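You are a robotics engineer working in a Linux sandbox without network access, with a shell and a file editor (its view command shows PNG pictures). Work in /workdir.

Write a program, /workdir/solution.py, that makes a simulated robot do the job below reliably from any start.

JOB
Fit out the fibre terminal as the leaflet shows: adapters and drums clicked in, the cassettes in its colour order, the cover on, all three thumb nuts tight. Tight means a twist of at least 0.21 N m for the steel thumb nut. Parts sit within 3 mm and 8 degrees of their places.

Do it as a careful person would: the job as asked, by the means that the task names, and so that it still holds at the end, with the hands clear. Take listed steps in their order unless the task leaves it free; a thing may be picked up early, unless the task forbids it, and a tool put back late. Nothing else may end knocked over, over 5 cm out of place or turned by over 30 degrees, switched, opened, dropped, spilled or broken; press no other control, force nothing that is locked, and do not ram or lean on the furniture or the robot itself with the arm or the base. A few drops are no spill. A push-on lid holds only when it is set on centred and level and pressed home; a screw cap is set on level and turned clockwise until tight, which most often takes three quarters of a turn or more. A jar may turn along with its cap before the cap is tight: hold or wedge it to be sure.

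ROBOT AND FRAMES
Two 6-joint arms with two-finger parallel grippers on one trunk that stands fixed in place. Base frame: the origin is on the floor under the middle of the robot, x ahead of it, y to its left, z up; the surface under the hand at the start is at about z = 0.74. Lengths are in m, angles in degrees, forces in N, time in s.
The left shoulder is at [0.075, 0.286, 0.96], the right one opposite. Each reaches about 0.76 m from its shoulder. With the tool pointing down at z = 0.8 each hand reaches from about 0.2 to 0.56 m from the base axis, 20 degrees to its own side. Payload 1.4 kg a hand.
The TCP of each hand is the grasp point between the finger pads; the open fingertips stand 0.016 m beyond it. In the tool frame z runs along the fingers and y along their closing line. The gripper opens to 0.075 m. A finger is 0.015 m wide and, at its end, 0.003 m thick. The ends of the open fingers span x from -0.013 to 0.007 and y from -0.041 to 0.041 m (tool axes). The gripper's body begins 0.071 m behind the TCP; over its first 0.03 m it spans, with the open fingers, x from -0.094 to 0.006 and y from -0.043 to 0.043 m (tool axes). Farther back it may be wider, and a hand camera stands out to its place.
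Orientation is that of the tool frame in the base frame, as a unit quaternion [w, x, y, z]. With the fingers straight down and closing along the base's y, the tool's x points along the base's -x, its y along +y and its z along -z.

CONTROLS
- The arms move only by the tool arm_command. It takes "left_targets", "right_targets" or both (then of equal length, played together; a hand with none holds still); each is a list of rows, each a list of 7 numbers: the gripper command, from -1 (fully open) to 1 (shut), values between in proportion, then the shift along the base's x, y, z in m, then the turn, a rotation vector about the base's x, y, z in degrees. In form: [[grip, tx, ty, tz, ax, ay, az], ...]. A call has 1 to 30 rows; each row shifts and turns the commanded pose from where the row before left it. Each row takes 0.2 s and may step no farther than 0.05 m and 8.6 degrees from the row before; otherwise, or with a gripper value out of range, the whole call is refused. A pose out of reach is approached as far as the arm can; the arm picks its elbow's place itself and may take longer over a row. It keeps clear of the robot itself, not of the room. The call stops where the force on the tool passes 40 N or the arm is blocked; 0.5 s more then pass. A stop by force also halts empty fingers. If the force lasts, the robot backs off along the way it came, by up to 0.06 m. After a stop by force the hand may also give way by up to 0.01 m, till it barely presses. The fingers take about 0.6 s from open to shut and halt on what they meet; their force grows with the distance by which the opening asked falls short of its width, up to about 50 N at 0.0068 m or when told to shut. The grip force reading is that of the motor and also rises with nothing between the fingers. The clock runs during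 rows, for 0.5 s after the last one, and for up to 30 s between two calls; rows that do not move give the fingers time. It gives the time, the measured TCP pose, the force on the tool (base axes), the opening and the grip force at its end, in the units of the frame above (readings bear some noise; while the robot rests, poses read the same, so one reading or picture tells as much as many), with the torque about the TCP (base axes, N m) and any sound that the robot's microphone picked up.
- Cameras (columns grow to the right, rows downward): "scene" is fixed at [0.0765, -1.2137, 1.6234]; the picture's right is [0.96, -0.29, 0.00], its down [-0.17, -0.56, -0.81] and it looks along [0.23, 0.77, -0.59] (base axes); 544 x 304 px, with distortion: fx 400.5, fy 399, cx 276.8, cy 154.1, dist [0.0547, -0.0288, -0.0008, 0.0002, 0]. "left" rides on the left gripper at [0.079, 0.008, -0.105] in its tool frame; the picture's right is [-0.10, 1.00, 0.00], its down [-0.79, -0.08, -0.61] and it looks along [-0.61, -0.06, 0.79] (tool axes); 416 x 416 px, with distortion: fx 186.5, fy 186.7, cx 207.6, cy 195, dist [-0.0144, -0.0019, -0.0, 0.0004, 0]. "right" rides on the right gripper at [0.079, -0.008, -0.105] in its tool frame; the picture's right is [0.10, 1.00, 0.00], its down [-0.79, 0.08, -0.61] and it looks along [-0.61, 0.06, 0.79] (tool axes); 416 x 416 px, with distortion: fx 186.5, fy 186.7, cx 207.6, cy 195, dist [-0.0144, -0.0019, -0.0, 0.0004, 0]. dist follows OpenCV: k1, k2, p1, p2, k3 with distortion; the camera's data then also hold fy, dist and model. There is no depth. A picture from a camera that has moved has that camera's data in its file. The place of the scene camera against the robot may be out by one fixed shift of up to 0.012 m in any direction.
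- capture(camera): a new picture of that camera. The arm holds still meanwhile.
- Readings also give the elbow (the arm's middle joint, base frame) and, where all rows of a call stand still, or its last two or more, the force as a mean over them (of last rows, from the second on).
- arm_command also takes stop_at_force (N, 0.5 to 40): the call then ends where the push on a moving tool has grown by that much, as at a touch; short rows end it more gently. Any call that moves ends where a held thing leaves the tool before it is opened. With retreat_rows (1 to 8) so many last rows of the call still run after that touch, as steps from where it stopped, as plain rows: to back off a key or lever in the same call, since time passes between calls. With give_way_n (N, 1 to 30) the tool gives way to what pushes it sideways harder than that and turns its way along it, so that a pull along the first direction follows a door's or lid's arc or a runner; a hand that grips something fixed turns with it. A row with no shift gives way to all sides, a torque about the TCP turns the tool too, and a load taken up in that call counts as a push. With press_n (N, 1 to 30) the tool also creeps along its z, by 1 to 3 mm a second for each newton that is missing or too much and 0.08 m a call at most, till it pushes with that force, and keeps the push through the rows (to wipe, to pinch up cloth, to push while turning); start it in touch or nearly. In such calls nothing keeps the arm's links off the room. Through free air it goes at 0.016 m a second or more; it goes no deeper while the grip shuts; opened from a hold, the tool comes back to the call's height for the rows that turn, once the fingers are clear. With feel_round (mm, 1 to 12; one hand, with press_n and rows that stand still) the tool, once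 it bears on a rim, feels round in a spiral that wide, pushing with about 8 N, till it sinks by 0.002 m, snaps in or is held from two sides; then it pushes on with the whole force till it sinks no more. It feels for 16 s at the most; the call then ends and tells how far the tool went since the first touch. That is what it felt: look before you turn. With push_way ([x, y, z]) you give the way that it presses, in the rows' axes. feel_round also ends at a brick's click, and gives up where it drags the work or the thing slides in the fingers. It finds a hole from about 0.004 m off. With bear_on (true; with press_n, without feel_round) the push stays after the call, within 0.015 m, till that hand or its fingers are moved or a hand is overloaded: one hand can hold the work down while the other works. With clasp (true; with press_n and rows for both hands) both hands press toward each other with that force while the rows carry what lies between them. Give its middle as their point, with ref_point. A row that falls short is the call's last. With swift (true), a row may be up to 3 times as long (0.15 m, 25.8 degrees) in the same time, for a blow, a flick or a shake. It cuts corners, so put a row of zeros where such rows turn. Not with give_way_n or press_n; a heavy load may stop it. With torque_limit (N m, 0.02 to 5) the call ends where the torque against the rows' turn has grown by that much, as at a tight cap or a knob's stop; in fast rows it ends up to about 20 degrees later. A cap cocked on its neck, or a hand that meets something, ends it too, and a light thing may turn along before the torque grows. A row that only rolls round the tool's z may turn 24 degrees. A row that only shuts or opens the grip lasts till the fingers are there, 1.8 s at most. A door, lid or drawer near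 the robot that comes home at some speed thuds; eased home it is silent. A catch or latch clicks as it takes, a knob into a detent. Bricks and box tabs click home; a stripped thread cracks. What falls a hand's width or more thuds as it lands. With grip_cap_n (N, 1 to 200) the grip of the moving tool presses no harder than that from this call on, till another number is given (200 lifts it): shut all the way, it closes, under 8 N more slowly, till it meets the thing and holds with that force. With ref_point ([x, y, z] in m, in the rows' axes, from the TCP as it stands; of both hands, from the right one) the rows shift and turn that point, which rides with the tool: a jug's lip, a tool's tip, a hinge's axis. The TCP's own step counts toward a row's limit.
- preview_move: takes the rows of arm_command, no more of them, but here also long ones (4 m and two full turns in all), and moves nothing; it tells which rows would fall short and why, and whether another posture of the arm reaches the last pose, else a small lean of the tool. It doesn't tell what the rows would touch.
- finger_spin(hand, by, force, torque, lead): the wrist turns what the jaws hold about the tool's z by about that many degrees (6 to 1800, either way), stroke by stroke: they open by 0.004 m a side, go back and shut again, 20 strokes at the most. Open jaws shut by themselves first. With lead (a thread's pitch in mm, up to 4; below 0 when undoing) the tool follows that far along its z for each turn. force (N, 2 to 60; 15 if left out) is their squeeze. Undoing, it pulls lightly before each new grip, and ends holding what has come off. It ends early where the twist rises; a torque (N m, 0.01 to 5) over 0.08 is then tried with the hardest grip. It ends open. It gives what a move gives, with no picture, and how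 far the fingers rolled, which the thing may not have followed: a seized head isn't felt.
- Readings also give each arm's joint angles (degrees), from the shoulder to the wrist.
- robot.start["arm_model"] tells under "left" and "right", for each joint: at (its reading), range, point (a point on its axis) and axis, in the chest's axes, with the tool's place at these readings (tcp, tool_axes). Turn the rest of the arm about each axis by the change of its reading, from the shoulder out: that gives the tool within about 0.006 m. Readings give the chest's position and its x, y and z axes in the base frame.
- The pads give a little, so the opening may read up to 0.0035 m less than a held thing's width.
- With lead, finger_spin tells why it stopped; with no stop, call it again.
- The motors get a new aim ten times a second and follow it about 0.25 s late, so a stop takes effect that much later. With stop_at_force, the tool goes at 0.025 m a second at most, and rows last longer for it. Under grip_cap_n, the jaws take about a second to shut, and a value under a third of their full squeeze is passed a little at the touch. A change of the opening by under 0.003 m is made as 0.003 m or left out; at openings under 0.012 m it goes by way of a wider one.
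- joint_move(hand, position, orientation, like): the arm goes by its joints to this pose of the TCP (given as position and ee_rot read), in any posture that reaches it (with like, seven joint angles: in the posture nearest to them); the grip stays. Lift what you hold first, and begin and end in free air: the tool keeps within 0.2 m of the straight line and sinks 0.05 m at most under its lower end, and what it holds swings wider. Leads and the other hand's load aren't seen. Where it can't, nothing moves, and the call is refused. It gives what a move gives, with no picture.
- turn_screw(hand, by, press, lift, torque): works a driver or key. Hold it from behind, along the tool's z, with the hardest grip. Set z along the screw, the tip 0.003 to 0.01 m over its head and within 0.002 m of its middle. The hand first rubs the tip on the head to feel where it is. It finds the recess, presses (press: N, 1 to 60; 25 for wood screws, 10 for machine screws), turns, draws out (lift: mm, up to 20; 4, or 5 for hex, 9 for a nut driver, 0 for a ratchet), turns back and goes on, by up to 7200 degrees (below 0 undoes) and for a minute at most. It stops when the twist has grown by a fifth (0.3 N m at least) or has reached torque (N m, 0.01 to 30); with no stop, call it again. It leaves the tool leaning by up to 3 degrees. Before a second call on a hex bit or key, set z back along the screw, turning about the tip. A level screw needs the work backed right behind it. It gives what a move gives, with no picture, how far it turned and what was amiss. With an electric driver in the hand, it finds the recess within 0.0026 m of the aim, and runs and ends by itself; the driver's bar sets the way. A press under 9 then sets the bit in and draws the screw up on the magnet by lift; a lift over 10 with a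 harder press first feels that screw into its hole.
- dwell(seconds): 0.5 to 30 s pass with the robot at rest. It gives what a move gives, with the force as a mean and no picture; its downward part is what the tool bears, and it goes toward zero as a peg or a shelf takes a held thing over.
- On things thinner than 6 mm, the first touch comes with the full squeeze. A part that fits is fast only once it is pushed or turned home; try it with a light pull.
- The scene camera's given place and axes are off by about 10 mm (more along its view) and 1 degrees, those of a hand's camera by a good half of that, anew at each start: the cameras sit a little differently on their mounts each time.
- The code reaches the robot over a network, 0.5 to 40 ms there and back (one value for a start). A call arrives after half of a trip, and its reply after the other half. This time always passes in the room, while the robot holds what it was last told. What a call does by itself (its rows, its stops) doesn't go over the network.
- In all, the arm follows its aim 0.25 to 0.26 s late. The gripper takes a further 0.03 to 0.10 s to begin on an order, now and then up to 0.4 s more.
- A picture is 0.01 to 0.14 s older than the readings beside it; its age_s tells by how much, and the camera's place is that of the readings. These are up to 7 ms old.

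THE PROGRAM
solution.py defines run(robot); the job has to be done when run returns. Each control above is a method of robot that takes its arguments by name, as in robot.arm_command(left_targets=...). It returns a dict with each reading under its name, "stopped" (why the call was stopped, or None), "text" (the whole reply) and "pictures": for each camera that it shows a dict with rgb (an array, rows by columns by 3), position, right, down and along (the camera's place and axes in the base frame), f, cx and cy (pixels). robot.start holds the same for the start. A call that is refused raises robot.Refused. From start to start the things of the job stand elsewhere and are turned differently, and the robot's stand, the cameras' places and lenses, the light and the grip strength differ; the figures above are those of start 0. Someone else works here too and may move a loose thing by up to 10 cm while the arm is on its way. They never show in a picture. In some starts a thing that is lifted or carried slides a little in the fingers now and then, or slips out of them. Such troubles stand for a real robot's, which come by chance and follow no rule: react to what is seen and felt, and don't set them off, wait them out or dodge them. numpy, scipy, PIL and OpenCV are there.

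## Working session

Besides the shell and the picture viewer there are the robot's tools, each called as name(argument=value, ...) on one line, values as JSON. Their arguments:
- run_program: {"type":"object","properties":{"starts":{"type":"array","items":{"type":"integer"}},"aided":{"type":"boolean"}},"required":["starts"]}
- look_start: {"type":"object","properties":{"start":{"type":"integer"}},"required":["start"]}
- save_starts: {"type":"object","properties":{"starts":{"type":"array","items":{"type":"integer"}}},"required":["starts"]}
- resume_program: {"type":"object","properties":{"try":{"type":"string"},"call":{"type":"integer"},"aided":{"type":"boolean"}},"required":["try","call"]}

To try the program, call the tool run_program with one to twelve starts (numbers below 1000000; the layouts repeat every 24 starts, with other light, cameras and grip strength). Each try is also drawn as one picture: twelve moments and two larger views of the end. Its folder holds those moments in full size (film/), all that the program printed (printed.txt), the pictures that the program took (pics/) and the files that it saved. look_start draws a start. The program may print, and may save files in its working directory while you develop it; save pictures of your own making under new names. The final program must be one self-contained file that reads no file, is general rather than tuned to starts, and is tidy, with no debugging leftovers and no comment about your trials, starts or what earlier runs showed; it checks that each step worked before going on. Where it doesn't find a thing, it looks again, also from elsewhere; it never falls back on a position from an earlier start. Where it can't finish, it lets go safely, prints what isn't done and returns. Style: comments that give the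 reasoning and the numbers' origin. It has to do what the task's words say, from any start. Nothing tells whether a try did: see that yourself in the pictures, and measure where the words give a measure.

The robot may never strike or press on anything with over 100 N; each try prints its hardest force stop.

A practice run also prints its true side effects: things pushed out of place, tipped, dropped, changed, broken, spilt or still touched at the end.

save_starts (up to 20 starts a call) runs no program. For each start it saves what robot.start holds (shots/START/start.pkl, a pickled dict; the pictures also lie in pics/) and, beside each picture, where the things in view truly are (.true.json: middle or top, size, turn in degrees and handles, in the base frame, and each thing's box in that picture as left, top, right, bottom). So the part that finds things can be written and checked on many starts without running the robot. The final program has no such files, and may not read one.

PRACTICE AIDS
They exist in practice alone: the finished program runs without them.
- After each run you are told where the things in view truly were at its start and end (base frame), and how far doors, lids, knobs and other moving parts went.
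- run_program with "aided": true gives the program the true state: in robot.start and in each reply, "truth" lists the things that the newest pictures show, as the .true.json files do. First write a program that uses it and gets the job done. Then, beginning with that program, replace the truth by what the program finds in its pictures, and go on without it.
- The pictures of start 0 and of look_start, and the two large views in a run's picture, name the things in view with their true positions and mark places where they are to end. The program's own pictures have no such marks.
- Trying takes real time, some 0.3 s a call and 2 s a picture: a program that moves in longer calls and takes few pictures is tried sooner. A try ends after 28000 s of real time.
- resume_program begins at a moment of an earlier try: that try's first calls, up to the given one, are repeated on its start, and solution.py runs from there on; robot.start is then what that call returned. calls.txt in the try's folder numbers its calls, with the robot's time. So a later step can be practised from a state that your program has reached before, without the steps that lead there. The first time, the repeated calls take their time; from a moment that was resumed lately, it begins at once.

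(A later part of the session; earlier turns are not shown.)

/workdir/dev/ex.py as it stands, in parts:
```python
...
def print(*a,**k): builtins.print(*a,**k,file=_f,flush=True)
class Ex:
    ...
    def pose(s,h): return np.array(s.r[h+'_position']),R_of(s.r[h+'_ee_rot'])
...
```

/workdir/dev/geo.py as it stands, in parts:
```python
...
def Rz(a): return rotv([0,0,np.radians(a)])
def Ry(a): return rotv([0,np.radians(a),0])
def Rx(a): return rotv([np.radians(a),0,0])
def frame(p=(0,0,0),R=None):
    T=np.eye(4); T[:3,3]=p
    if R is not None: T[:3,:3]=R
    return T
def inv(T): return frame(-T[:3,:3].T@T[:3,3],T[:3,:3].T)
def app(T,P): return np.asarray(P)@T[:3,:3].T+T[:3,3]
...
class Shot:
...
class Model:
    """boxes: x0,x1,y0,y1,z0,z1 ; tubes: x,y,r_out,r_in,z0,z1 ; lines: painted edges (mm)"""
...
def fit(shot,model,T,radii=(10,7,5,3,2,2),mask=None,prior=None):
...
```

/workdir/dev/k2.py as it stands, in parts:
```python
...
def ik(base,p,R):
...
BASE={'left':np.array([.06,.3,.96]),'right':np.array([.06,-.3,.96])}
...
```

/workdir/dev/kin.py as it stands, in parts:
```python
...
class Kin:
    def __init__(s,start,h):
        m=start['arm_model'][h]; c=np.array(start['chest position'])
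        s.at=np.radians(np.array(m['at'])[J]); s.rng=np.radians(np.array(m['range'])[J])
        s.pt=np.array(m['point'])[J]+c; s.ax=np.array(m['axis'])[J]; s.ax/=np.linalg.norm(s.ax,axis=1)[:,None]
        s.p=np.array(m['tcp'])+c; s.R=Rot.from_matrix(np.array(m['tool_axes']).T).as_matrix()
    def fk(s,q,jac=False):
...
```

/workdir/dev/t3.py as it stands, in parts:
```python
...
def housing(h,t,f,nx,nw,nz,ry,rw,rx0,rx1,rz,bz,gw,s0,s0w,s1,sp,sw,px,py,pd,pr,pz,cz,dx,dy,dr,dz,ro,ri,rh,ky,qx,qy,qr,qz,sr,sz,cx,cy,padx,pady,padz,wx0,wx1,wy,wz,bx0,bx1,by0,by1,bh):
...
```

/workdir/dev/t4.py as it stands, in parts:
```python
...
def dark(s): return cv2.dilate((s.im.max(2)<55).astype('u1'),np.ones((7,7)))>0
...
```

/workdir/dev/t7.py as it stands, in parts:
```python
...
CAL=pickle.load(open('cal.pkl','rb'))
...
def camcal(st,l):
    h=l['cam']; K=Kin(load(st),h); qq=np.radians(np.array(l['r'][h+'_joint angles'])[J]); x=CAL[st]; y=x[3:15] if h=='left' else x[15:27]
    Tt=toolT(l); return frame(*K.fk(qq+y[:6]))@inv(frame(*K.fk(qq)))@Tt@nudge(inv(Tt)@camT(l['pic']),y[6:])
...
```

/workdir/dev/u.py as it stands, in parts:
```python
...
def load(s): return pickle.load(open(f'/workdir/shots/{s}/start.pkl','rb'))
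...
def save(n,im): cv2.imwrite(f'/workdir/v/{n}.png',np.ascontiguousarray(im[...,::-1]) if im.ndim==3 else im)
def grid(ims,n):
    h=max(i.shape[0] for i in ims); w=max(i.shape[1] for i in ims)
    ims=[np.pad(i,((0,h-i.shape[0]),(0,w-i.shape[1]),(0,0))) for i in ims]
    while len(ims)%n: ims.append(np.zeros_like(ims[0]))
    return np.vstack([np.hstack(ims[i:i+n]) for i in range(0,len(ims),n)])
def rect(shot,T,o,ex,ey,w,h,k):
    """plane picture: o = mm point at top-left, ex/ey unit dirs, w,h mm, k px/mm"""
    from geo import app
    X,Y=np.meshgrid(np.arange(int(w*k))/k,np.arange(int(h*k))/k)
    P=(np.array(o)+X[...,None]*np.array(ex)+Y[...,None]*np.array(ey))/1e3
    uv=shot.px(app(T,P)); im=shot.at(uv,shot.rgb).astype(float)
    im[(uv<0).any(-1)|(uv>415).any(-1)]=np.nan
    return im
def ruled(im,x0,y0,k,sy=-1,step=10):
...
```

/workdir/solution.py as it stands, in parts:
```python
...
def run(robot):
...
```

run_program(starts=[0,24])

```text
start 0: the program ran to its end; ended at 121 s after 186 calls; force stops 0; side effects: none; picture: runs/009_start0/film.png
truly, at the start (base frame, m): terminal housing middle [0.488, -0.126, 0.777], turned -92.0 degrees; splitter cartridge middle [0.274, 0.298, 0.746], turned -131.0 degrees; blue splice cassette middle [0.378, 0.112, 0.744], turned -78.0 degrees; orange splice cassette middle [0.603, 0.083, 0.744], turned -146.0 degrees; green splice cassette middle [0.406, 0.239, 0.744], turned -73.0 degrees; brown splice cassette middle [0.537, 0.223, 0.744], turned -63.0 degrees; desiccant capsule middle [0.259, -0.522, 0.755], turned -138.0 degrees; cable grommet middle [0.296, -0.338, 0.751], turned 178.0 degrees; cable grommet middle [0.354, -0.348, 0.751], turned 82.0 degrees; cable grommet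 middle [0.271, -0.285, 0.751], turned -99.0 degrees; clear cover middle [0.511, -0.419, 0.768], turned -94.0 degrees; single adapter middle [0.295, 0.033, 0.753], turned -90.0 degrees; twin adapter middle [0.294, 0.134, 0.753], turned -102.0 degrees; twin adapter middle [0.295, 0.078, 0.753], turned -90.0 degrees; twin adapter middle [0.295, -0.008, 0.753], turned -90.0 degrees; twin adapter middle [0.327, -0.141, 0.745], turned -104.0 degrees
truly, at the end (base frame, m): terminal housing middle [0.488, -0.126, 0.777], turned -92.0 degrees; splitter cartridge middle [0.274, 0.298, 0.746], turned -131.0 degrees; blue splice cassette middle [0.378, 0.112, 0.744], turned -78.0 degrees; orange splice cassette middle [0.603, 0.083, 0.744], turned -146.0 degrees; green splice cassette middle [0.406, 0.239, 0.744], turned -73.0 degrees; brown splice cassette middle [0.537, 0.223, 0.744], turned -63.0 degrees; desiccant capsule middle [0.259, -0.522, 0.755], turned -138.0 degrees; cable grommet middle [0.296, -0.338, 0.751], turned 178.0 degrees; cable grommet middle [0.354, -0.348, 0.751], turned 82.0 degrees; cable grommet middle [0.271, -0.285, 0.751], turned -99.0 degrees; clear cover middle [0.511, -0.419, 0.768], turned -94.0 degrees; single adapter middle [0.295, 0.033, 0.753], turned -90.0 degrees; twin adapter middle [0.294, 0.134, 0.753], turned -102.0 degrees; twin adapter middle [0.295, 0.078, 0.753], turned -90.0 degrees; twin adapter middle [0.295, -0.008, 0.753], turned -90.0 degrees; twin adapter middle [0.327, -0.141, 0.745], turned -104.0 degrees

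start 24: the program ran to its end; ended at 115 s after 186 calls; force stops 0; side effects: none; picture: runs/009_start24/film.png
truly, at the start (base frame, m): terminal housing middle [0.488, -0.126, 0.777], turned -92.0 degrees; splitter cartridge middle [0.274, 0.298, 0.746], turned -131.0 degrees; blue splice cassette middle [0.378, 0.112, 0.744], turned -78.0 degrees; orange splice cassette middle [0.603, 0.083, 0.744], turned -146.0 degrees; green splice cassette middle [0.406, 0.239, 0.744], turned -73.0 degrees; brown splice cassette middle [0.537, 0.223, 0.744], turned -63.0 degrees; desiccant capsule middle [0.259, -0.522, 0.755], turned -138.0 degrees; cable grommet middle [0.296, -0.338, 0.751], turned 178.0 degrees; cable grommet middle [0.354, -0.348, 0.751], turned 82.0 degrees; cable grommet middle [0.271, -0.285, 0.751], turned -99.0 degrees; clear cover middle [0.511, -0.419, 0.768], turned -94.0 degrees; single adapter middle [0.295, 0.033, 0.753], turned -90.0 degrees; twin adapter middle [0.294, 0.134, 0.753], turned -102.0 degrees; twin adapter middle [0.295, 0.078, 0.753], turned -90.0 degrees; twin adapter middle [0.295, -0.008, 0.753], turned -90.0 degrees; twin adapter middle [0.327, -0.141, 0.745], turned -104.0 degrees
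truly, at the end (base frame, m): terminal housing middle [0.488, -0.126, 0.777], turned -92.0 degrees; splitter cartridge middle [0.274, 0.298, 0.746], turned -131.0 degrees; blue splice cassette middle [0.378, 0.112, 0.744], turned -78.0 degrees; orange splice cassette middle [0.603, 0.083, 0.744], turned -146.0 degrees; green splice cassette middle [0.406, 0.239, 0.744], turned -73.0 degrees; brown splice cassette middle [0.537, 0.223, 0.744], turned -63.0 degrees; desiccant capsule middle [0.259, -0.522, 0.755], turned -138.0 degrees; cable grommet middle [0.296, -0.338, 0.751], turned 178.0 degrees; cable grommet middle [0.354, -0.348, 0.751], turned 82.0 degrees; cable grommet middle [0.271, -0.285, 0.751], turned -99.0 degrees; clear cover middle [0.511, -0.419, 0.768], turned -94.0 degrees; single adapter middle [0.295, 0.033, 0.753], turned -90.0 degrees; twin adapter middle [0.295, 0.078, 0.753], turned -90.0 degrees; twin adapter middle [0.295, -0.008, 0.753], turned -90.0 degrees; twin adapter middle [0.327, -0.141, 0.745], turned -104.0 degrees; slack drum middle [0.554, 0.377, 0.751], turned 179.0 degrees
```

```bash
cd /workdir/dev; export OMP_NUM_THREADS=1 OPENBLAS_NUM_THREADS=1; cat > t8.py <<'EOF'
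from k2 import *; from t4 import *
B=BASE['right']; ims=[]; M=Model(*housing(**{**P,'qx':113}),step=2); W=frame([.488,-.126,.74],Rz(-92))
for st in (0,24):
    L=pickle.load(open(f'../runs/009_start{st}/log.pkl','rb')); S=[l for l in L if isinstance(l['tag'],int)]
    q0=ik(B,L[2]['C'][:3,3],L[2]['C'][:3,:3])[0]
    for j in range(6):
        im=np.full((280,280,3),255,'u1'); cv2.line(im,(0,280),(280,0),(200,200,200)); cv2.line(im,(0,140),(280,140),(200,200,200))
        ls=[l for l in S if l['tag']==j]; qc=np.degrees([ik(B,l['C'][:3,3],l['C'][:3,:3])[0]-q0 for l in ls]); q=np.degrees([l['q']-q0 for l in ls])
        for k in [k for k in range(6) if k!=j]+[j]:
            pts=np.c_[140+55*qc[:,j],140-55*q[:,k]].astype(np.int32); cv2.polylines(im,[pts],False,(255,0,0) if k==j else [(0,0,0),(0,160,0),(0,0,255),(200,150,0),(150,150,150),(0,200,200)][k],1,cv2.LINE_AA)
        for p in pts: cv2.circle(im,tuple(map(int,p)),2,(255,0,0),-1)
        cv2.rectangle(im,(0,0),(279,279),(0,0,0)); ims.append(im)
    E0=None
    for l in S:
        if 'pic' not in l: continue
        s=Shot(l['pic']); mask=dark(s)
        if E0 is None: E0=s.T@max((fit(s,M,frame(R=Rx(a)@Ry(b))@inv(s.T)@W,(12,9,6,4,3,2,2),mask) for a in (-4,-2,0,2,4) for b in (-2,0,2)),key=lambda r:r[1])[0]; ref=None
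        T,f,_=fit(s,M,inv(s.T)@E0,(4,3,2,2,1.5),mask); Hs=s.T@T; tip=app(inv(Hs),l['T'][:3,3])*1e3
        pred=app(inv(E0),l['T'][:3,3])*1e3; print(l['tag'],(tip-pred).round(1),round(f,2),end=' | ' if l is not S[-1] else '\n')
save('a',grid(ims,6))
save('b',grid([up(l['pic']['rgb'][::-1,::-1][100:,50:366],2) for l in L if l['tag']=='jm' and 'pic' in l],3))
EOF
python t8.py
```

```text
0 [-0.  0. -0.] 0.82 | 0 [-2.1 -0.6  0.1] 0.82 | 0 [-2.2 -0.7  0.6] 0.82 | 0 [-2.6 -0.6  0.9] 0.81 | 0 [-0.3  0.1  0.7] 0.82 | 1 [0.3 0.2 0.7] 0.82 | 1 [-0.4 -0.   0.9] 0.81 | 1 [-0.2 -0.1  0.2] 0.82 | 1 [-1.9 -0.3 -0.1] 0.84 | 1 [-0.7 -0.2  0.5] 0.82 | 2 [-0.6 -0.2  0.8] 0.78 | 2 [-0.4  0.   0.4] 0.81 | 2 [-0.5 -0.3  0.5] 0.82 | 2 [-0.3  0.   0.8] 0.83 | 2 [-0.1  0.3  0.1] 0.83 | 3 [-2.3 -0.6  0.8] 0.84 | 3 [-0.8 -0.1  0.5] 0.82 | 3 [-0.4 -0.1  0.4] 0.82 | 3 [-1.  -0.1  0.5] 0.82 | 3 [-1.2 -0.1  0.8] 0.82 | 4 [-1.5 -0.5  0.4] 0.84 | 4 [-0.3  0.1  0.3] 0.83 | 4 [-1.3 -0.3  0.7] 0.83 | 4 [-0.  -0.1  0.7] 0.82 | 4 [-1.4 -0.1  0.6] 0.83 | 5 [-0.8 -0.2  0.4] 0.82 | 5 [-1.5 -0.3  0.6] 0.8 | 5 [-0.4  0.1  0. ] 0.83 | 5 [-1.1 -0.3  0.3] 0.82 | 5 [-1.1 -0.3  0.1] 0.83
0 [ 0.  0. -0.] 0.87 | 0 [-2.1 -0.8  0. ] 0.88 | 0 [-2.3 -1.   0.1] 0.87 | 0 [-2.4 -0.6  0.7] 0.87 | 0 [0.4 0.1 0.3] 0.88 | 1 [0.3 0.2 0.6] 0.87 | 1 [-0.4 -0.2 -0.1] 0.87 | 1 [-1.1 -0.5 -0. ] 0.87 | 1 [-0.2 -0.2 -0.4] 0.87 | 1 [-1.3 -0.5  0.4] 0.86 | 2 [0.2 0.4 0.4] 0.85 | 2 [-0.8 -0.3  0.1] 0.87 | 2 [-0.7 -0.6 -0. ] 0.86 | 2 [-0.8 -0.6  0.3] 0.88 | 2 [-0.6 -0.4  0.5] 0.87 | 3 [-1.2 -0.5  0.6] 0.87 | 3 [-1.5 -0.2  0.2] 0.86 | 3 [-0.6 -0.2  0.3] 0.86 | 3 [-0.9 -0.5  0.5] 0.88 | 3 [-0.4 -0.1  0.5] 0.87 | 4 [-1.3 -0.5  0.3] 0.86 | 4 [-0.3 -0.4  0.1] 0.88 | 4 [-1.  -0.3  0.5] 0.87 | 4 [-0.4  0.   0.2] 0.87 | 4 [-1.  -0.3  0.3] 0.87 | 5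 [-0.5 -0.1  0.3] 0.87 | 5 [-1.1 -0.4  0.4] 0.86 | 5 [-2.2 -0.6  0.4] 0.88 | 5 [-0.2 -0.1  0.2] 0.88 | 5 [-1.1 -0.3  0.3] 0.87
```

View /workdir/v/a.png

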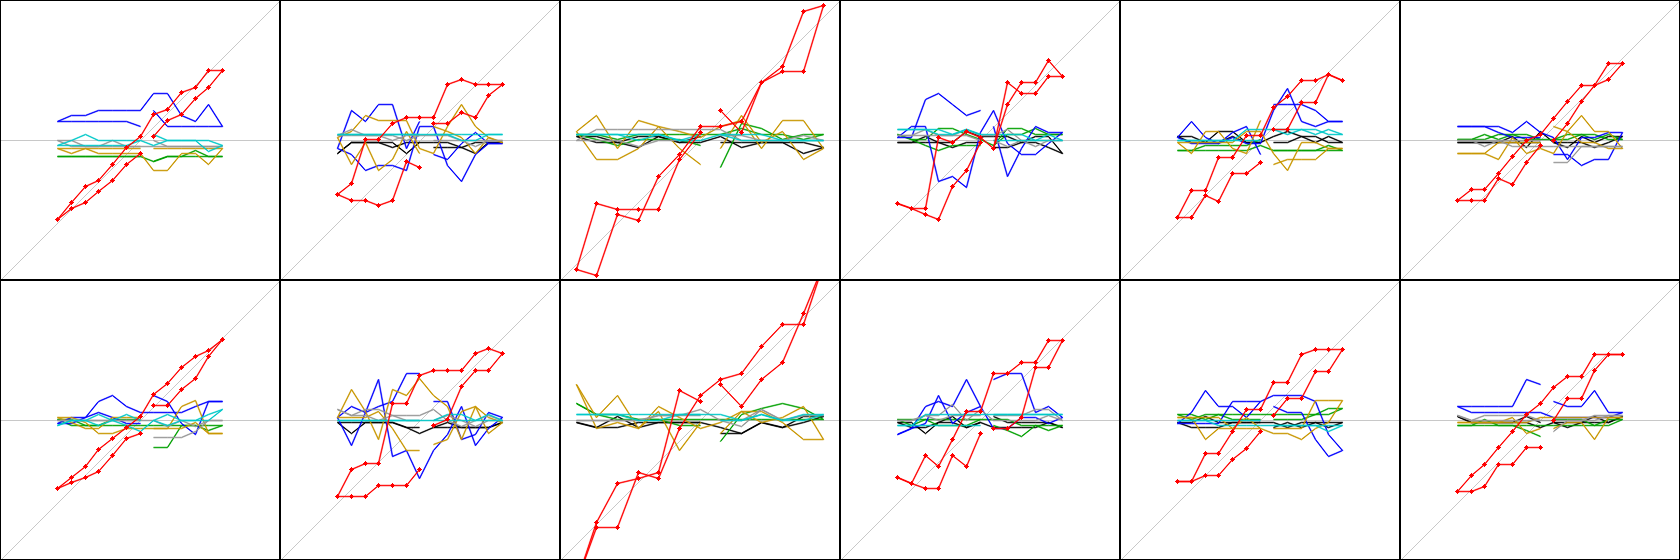

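View /workdir/v/b.png

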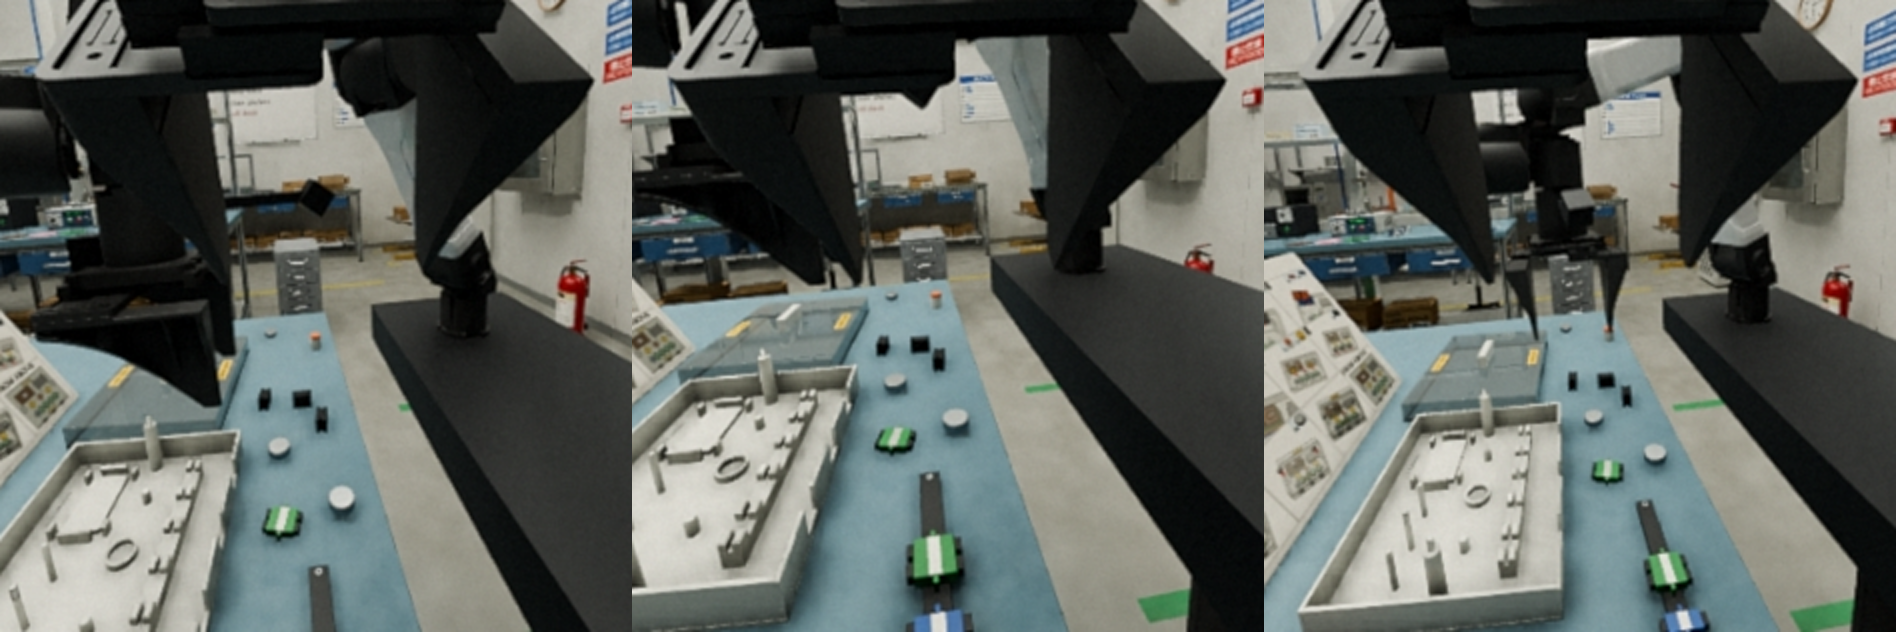

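```bash
cd /workdir/dev; export OMP_NUM_THREADS=1 OPENBLAS_NUM_THREADS=1; cat > t10.py <<'EOF'
from t7 import *
ims=[]
for st in (7,1,13):
  L=pickle.load(open(f'../runs/007_start{st}/log.pkl','rb'))
  for l in L[31:32]:
    s=Shot(l['pic']); C=camcal(st,l); K=Kin(load(st),'right'); qq=np.radians(np.array(l['r']['right_joint angles'])[J]); T=frame(*K.fk(qq+CAL[st][15:21]))
    w=l['r']['right_grip_width']*1e3; print(w)
    im=rect(s,inv(C)@T,[-120,w/2+5,-140],[1,0,0],[0,0,1],150,180,4); ims.append(ruled(255*(im/255)**.6,-120,-140,4,1))
save('a',grid(ims,3))
EOF
python t10.py
```

```text
75.0
74.89999999999999
74.89999999999999
```

View /workdir/v/a.png

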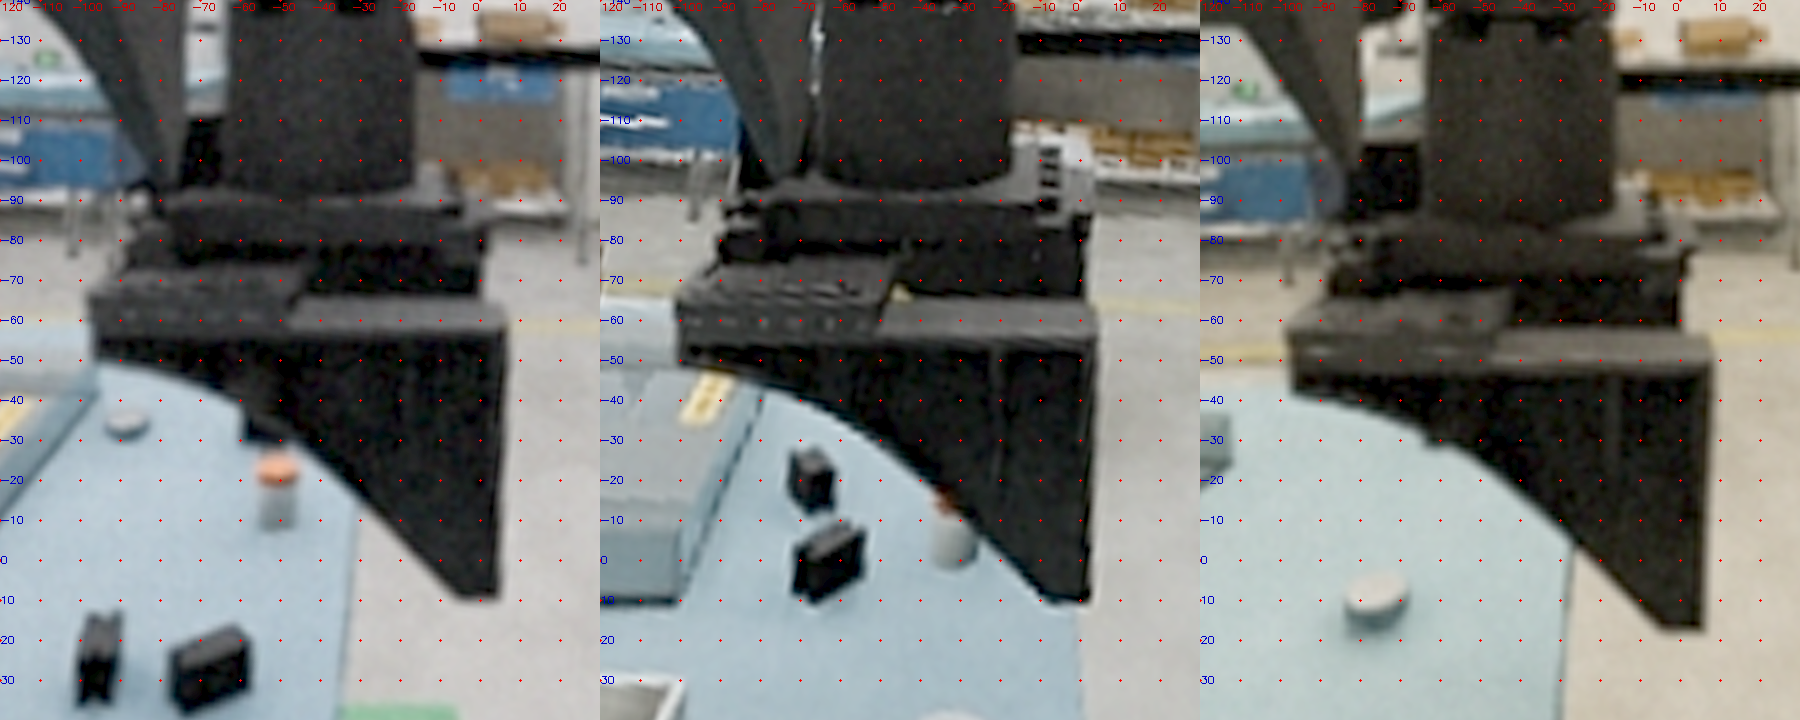

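```bash
mkdir -p /workdir/src; cd /workdir
cat > src/a_base.py <<'EOF'
"""Fit out the fibre terminal in the order of its leaflet.

The arms are soft and their readings are several degrees off, so every part is
measured with a hand camera against the fingers and against the housing, by
fitting the edges of a small solid model. The last millimetre is left to the
arm's own give. Where a seat or a part is out of comfortable reach, the
housing or the part is first slid or passed to a better place.

Lengths are in mm and angles in radians unless a name or a table says degrees.
Axes are those of the robot's base, with z counted from the table top.
"""
import itertools

import cv2
import numpy as np
from scipy.sparse import csgraph, csr_matrix
from scipy.spatial.transform import Rotation

TABLE = np.array([0.0, 0.0, 740.0])  # the table top in the base frame
DEG = np.pi / 180
UP = np.array([0.0, 0.0, 1.0])


class Trouble(Exception):
    """A step did not work out; the caller may look again and retry."""


# ---------------------------------------------------------------- geometry

def rot(axis, angle):
    """Turn about x, y or z (0, 1, 2); angle may be an array."""
    angle = np.asarray(angle, float)
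    i, j = (axis + 1) % 3, (axis + 2) % 3
    R = np.zeros(angle.shape + (3, 3))
    R[..., axis, axis] = 1
    R[..., i, i] = R[..., j, j] = np.cos(angle)
    R[..., j, i] = np.sin(angle)
    R[..., i, j] = -np.sin(angle)
    return R


def rot_by(vector):
    return cv2.Rodrigues(np.asarray(vector, float))[0]


def rot_vector(R):
    return Rotation.from_matrix(R).as_rotvec()


def frame(p=(0, 0, 0), R=np.eye(3)):
    """Pose matrix, or a stack of them."""
    p = np.asarray(p, float)
    T = np.zeros(np.broadcast_shapes(p.shape[:-1], R.shape[:-2]) + (4, 4))
    T[..., :3, :3], T[..., :3, 3], T[..., 3, 3] = R, p, 1
    return T


def flat(x, y, yaw=0.0, z=0.0):
    """Pose of an upright thing."""
    return frame(np.stack(np.broadcast_arrays(x, y, z), -1), rot(2, yaw))


def yaw_of(T):
    return np.arctan2(T[..., 1, 0], T[..., 0, 0])


def levelled(T, z=0.0):
    return flat(T[0, 3], T[1, 3], yaw_of(T), z)


def inverse(T):
    R = np.swapaxes(T[..., :3, :3], -1, -2)
    return frame(-(R @ T[..., :3, 3:])[..., 0], R)


def apply(T, points):
    """Carry points by a pose, or a list of points by each of many poses."""
    shift = T[:3, 3] if T.ndim == 2 else T[..., None, :3, 3]
    return np.asarray(points) @ np.swapaxes(T[..., :3, :3], -1, -2) + shift


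def moved(T, shift):
    return frame(T[..., :3, 3] + shift, T[..., :3, :3])


def raised(T, height):
    return moved(T, height * UP)


def nudged(T, step):
    """T after a shift and a turn (six numbers) in its own axes."""
    return T @ frame(step[:3], rot_by(step[3:]))


def step_to(A, B):
    """The step for which nudged(A, step) is B."""
    D = inverse(A) @ B
    return np.r_[D[:3, 3], rot_vector(D[:3, :3])]


def between(A, B, share):
    return nudged(A, share * step_to(A, B))


def apart(A, B):
    """Distance of two poses in plan view."""
    return np.hypot(A[..., 0, 3] - B[..., 0, 3], A[..., 1, 3] - B[..., 1, 3])


def wrapped(angle, period=2 * np.pi):
    return (angle + period / 2) % period - period / 2


def span(half, step):
    n = int(round(half / step))
    return np.arange(-n, n + 1) * step


def mesh(*axes):
    return [a.ravel() for a in np.meshgrid(*axes, indexing="ij")]


# -------------------------------------------------------------- kinematics

# Link offsets and ranges of robot.start["arm_model"], restated with all joints
# at zero when the arm points straight up and with the right arm's senses.
SHOULDERS = {"left": np.array([60.0, 300, 220]), "right": np.array([60.0, -300, 220])}
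AXES = (2, 1, 1, 1, 0, 2)
LINKS = np.array([[0, 0, 0], [20, 0, 0], [0, 0, 264], [-60, 0, 245], [0, 0, 74], [0, 0, 0]])
WRIST_TO_TCP = np.array([44, 0, 166.3])
UPPER_ARM, FOREARM, STRAIGHT_ELBOW = 264, np.hypot(60, 245), np.arctan2(60, 245)
RANGES = np.array([[-148, 148], [-88, 118], [2, 175], [-88, 88], [-88, 88], [-118, 118]]) * DEG


def forward(shoulder, q):
    """Tool pose at joint angles q, and its Jacobian (shift rows, then turn rows)."""
    R, p, axes, pivots = np.eye(3), shoulder, [], []
    for angle, axis, link in zip(q, AXES, LINKS):
        p = p + R @ link
        axes.append(R[:, axis])
        pivots.append(p)
        R = R @ rot(axis, angle)
    p = p + R @ WRIST_TO_TCP
    return frame(p, R), np.vstack([np.cross(axes, p - np.array(pivots)).T, np.transpose(axes)])


def backward(shoulder, T):
    """Joint angles (elbow up) for tool poses, and by how much the arm is too short."""
    R = T[..., :3, :3]
    wrist = T[..., :3, 3] - R @ WRIST_TO_TCP - shoulder
    swing = np.arctan2(wrist[..., 1], wrist[..., 0])
    M = rot(2, -swing) @ R
    pitch = np.arctan2(M[..., 0, 2], M[..., 2, 2]) % (2 * np.pi)
    out = np.hypot(wrist[..., 0], wrist[..., 1]) - LINKS[1, 0] - LINKS[4, 2] * np.sin(pitch)
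    up = wrist[..., 2] - LINKS[4, 2] * np.cos(pitch)
    cosine = (out ** 2 + up ** 2 - UPPER_ARM ** 2 - FOREARM ** 2) / (2 * UPPER_ARM * FOREARM)
    bend = np.arccos(np.clip(cosine, -1, 1))
    lift = np.arctan2(out, up) - np.arctan2(FOREARM * np.sin(bend), UPPER_ARM + FOREARM * np.cos(bend))
    elbow = bend + STRAIGHT_ELBOW
    q = np.stack([swing, lift, elbow, pitch - lift - elbow, -np.arcsin(np.clip(M[..., 1, 2], -1, 1)),
                  np.arctan2(M[..., 1, 0], M[..., 1, 1])], -1)
    return q, np.hypot(out, up) - UPPER_ARM - FOREARM


def pointing(yaw, tilt, roll=0.0):
    """Tool axes with the fingers down, then tipped by tilt towards the heading yaw.

    Without roll the jaws close level and across that heading, and the camera is
    on the side that the fingers point away from.
    """
    return rot(2, yaw) @ rot(1, -np.asarray(tilt)) @ rot(2, roll) @ np.diag([-1.0, 1, -1])
EOF
cat > src/b_shapes.py <<'EOF'


# ------------------------------------------------------------------ shapes

class Shape:
    """A solid of boxes (x0, x1, y0, y1, z0, z1) and upright tubes (x, y, outer radius,
    inner radius, z0, z1), with painted lines (start, end) and points along its edges."""

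    def __init__(self, boxes=(), tubes=(), lines=(), spacing=1.5):
        self.boxes = np.sort(np.array(boxes, float).reshape(-1, 3, 2), 2)
        self.tubes = np.array(tubes, float).reshape(-1, 6)
        self.spacing = spacing
        runs = []
        for box, axis in itertools.product(self.boxes, range(3)):
            for corner in itertools.product(*[b[:1] if i == axis else b for i, b in enumerate(box)]):
                runs.append(self._run(corner, corner + np.ptp(box[axis]) * np.eye(3)[axis]))
        for x, y, outer, inner, z0, z1 in self.tubes:
            for r, z in itertools.product([r for r in (outer, inner) if r], (z0, z1)):
                a = np.linspace(0, 2 * np.pi, max(8, int(2 * np.pi * r / spacing)), endpoint=False)
                c, s = np.cos(a), np.sin(a)
                runs.append(np.c_[x + r * c, y + r * s, 0 * a + z, -s, c, 0 * a])
        runs = [r[self._is_corner(r)] for r in runs]
        self.runs = runs + [self._run(*ends) for ends in np.array(lines, float).reshape(-1, 2, 3)]
        points = np.vstack(self.runs)[:, :3]
        self.low, self.high = points.min(0), points.max(0)
        self.radius = np.hypot(points[:, 0], points[:, 1]).max()

    def _run(self, a, b):
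        """Rows of (point, direction) along a straight edge."""
        a, way = np.array(a), np.subtract(b, a)
        length = np.linalg.norm(way)
        n = max(2, round(length / self.spacing))
        return np.c_[a + np.outer((np.arange(n) + 0.5) / n, way), np.tile(way / length, (n, 1))]

    def _is_corner(self, run):
        """An edge shows where one or three of the four quarters round it are solid."""
        u = np.where(abs(run[:, 5:]) > 0.9, [1.0, 0, 0], UP)
        v = np.cross(run[:, 3:], u)
        solid = sum(self.distance(run[:, :3] + a * u + b * v) < 0 for a in (-0.2, 0.2) for b in (-0.2, 0.2))
        return solid % 2 == 1

    def distance(self, points):
        """How far points lie outside the solid (inside: below zero)."""
        p = points[..., None, :]
        nearest = np.full(points.shape[:-1], np.inf)
        if len(self.boxes):
            gaps = np.maximum(self.boxes[..., 0] - p, p - self.boxes[..., 1])
            outside = np.sqrt((np.maximum(gaps, 0) ** 2).sum(-1))
            nearest = (outside + np.minimum(gaps.max(-1), 0)).min(-1)
        if len(self.tubes):
            x, y, outer, inner, z0, z1 = self.tubes.T
            r = np.hypot(p[..., 0] - x, p[..., 1] - y)
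            a = np.maximum(r - outer, np.where(inner > 0, inner - r, -np.inf))
            b = np.maximum(z0 - p[..., 2], p[..., 2] - z1)
            outside = np.hypot(np.maximum(a, 0), np.maximum(b, 0))
            nearest = np.minimum(nearest, (outside + np.minimum(np.maximum(a, b), 0)).min(-1))
        return nearest

    def hides(self, eye, points, grow=-0.1):
        """Which points the solid, grown by so much, hides from the eye."""
        way = points - eye
        way = np.where(abs(way) < 1e-6, 1e-6, way)
        a = (self.boxes[..., 0] - grow - eye) / way[:, None]
        b = (self.boxes[..., 1] + grow - eye) / way[:, None]
        hidden = (np.maximum(np.minimum(a, b).max(2), 0) < np.minimum(np.maximum(a, b).min(2), 1)).any(1)
        _, _, outer, inner, z0, z1 = self.tubes.T
        off = eye[:2] - self.tubes[:, :2]
        A, B, C = (way[:, :2] ** 2).sum(1)[:, None], way[:, :2] @ off.T, (off ** 2).sum(1)
        root = np.sqrt(np.maximum(B * B - A * (C - (outer + grow) ** 2), 0))
        a, b = (z0 - grow - eye[2]) / way[:, 2:], (z1 + grow - eye[2]) / way[:, 2:]
        enter = np.maximum(np.maximum((-B - root) / A, np.minimum(a, b)), 0)
        leave = np.minimum(np.minimum((-B + root) / A, np.maximum(a, b)), 1)
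        widest = np.maximum(C + 2 * B * enter + A * enter ** 2, C + 2 * B * leave + A * leave ** 2)
        bore = np.where(inner > 0, np.maximum(inner - grow, 0), 0)
        return hidden | ((enter < leave) & (widest > bore ** 2)).any(1)

    def edges(self, eye):
        """Points, directions and run numbers of the edges and outlines that the eye sees."""
        runs = list(self.runs)
        for x, y, r, _, z0, z1 in self.tubes:
            towards = np.arctan2(eye[1] - y, eye[0] - x)
            aside = np.arccos(min(1, r / np.hypot(eye[0] - x, eye[1] - y)))
            for a in (towards - aside, towards + aside):
                foot = np.array([x + r * np.cos(a), y + r * np.sin(a), 0])
                runs.append(self._run(foot + z0 * UP, foot + z1 * UP))
        rows = np.vstack(runs)
        number = np.repeat(np.arange(len(runs)), [len(r) for r in runs])
        seen = ~self.hides(eye, rows[:, :3])
        return rows[seen, :3], rows[seen, 3:], number[seen]


def mirrored(box, x=True, y=True):
    """A box and its mirror images across x = 0 and y = 0."""
    return [np.multiply(box, [a, a, b, b, 1, 1]) for a in (1, -1)[:1 + x] for b in (1, -1)[:1 + y]]


def shifted(boxes, x, y):
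    return [np.add(box, [x, x, y, y, 0, 0]) for box in boxes]


def rectangle(x, y, z):
    corners = [(-x, -y, z), (x, -y, z), (x, y, z), (-x, y, z)]
    return list(zip(corners, corners[1:] + corners[:1]))
EOF
cat > dev/ba2.py <<'EOF'
"""parametric bundle adjustment on lib shapes: views = [shot,pose,sigma,anchor,others]"""
from lib import *
def ba(build,par,views,radii=(3,2,2,1.5,1.5),fixed=(),psig=2.,spacing=1.):
    keys=[k for k in par if k not in fixed]; par=dict(par); p0=dict(par); K=len(keys)
    for R in radii:
        M=Shape(*build(**par),spacing=spacing); Ms=[Shape(*build(**{**par,k:par[k]+.002}),spacing=spacing) for k in keys]; data=[]
        for s,T,sig,anchor,others in views:
            P,D,E=s.visible(M,T,others); eye=inverse(T@np.eye(4))@s.pose[:,3]
            d,w,Jm=s.measure(T,P,D,E,R); Jp=[]
            for m in Ms:
                Q,DD,EE=m.edges(eye[:3]); dd=((Q[None]-P[:,None])**2).sum(-1)+(1-abs(D@DD.T)); j=dd.argmin(1)
                Jp.append(((Q[j]-P)*Jm[:,:3]).sum(1)/.002*(dd.min(1)<1e-3))
            data.append((Jm,np.array(Jp).T,d,w))
        N=K+6*len(views); x=np.zeros(N)
        for it in range(5):
            H=np.zeros((N,N)); b=np.zeros(N); rs=[]
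            for j,(Jm,Jp,d,w0) in enumerate(data):
                idx=np.r_[0:K,K+6*j:K+6*j+6]; A=np.c_[Jp,Jm]; r=d-A@x[idx]; w=w0/(1+(r/(R*.25 if it else R*.6))**2)**1.5
                H[np.ix_(idx,idx)]+=A.T@(A*w[:,None]); b[idx]+=A.T@(w*d); rs.append(np.mean((abs(r)<.8)&(w0>0)))
                Pm=np.diag(1/np.array(views[j][2])**2); H[np.ix_(idx[K:],idx[K:])]+=Pm; b[idx[K:]]+=Pm@step_to(views[j][1],views[j][3])
            H[:K,:K]+=np.eye(K)/psig**2; b[:K]+=np.array([p0[k]-par[k] for k in keys])/psig**2
            x=np.linalg.solve(H,b)
        for k,dx in zip(keys,x): par[k]+=float(dx)
        for j,v in enumerate(views): v[1]=nudged(v[1],x[K+6*j:K+6*j+6])
    sd=np.sqrt(np.diag(np.linalg.inv(H))[:K])
    print(' '.join(f'{k}={par[k]:.2f}({s:.2f})' for k,s in zip(keys,sd))); print('inl',np.round(np.percentile(rs,[0,25,50,75,100]),2),len(rs))
    return par
def overlay(shot,items,k=3,crop=None,flip=True,rad=.8):
    im=cv2.resize(shot.rgb,None,fx=k,fy=k,interpolation=cv2.INTER_CUBIC); allp=[]
    for shape,T in items:
        P=shot.visible(shape,T)[0]
        if not len(P): continue
        U=(shot.pixels(apply(T,P))+.5)*k-.5; allp.append(U)
        for u in U: cv2.circle(im,(int(u[0]*16),int(u[1]*16)),int(rad*12),(255,0,0),-1,cv2.LINE_AA,4)
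    if crop:
        c=np.clip(allp[0].mean(0) if allp else np.array([208.,208])*k,crop/2,416*k-crop/2).astype(int)-crop//2; im=im[c[1]:c[1]+crop,c[0]:c[0]+crop]
    return im[::-1,::-1].copy() if flip else im
EOF
```

```text
(no output)
```

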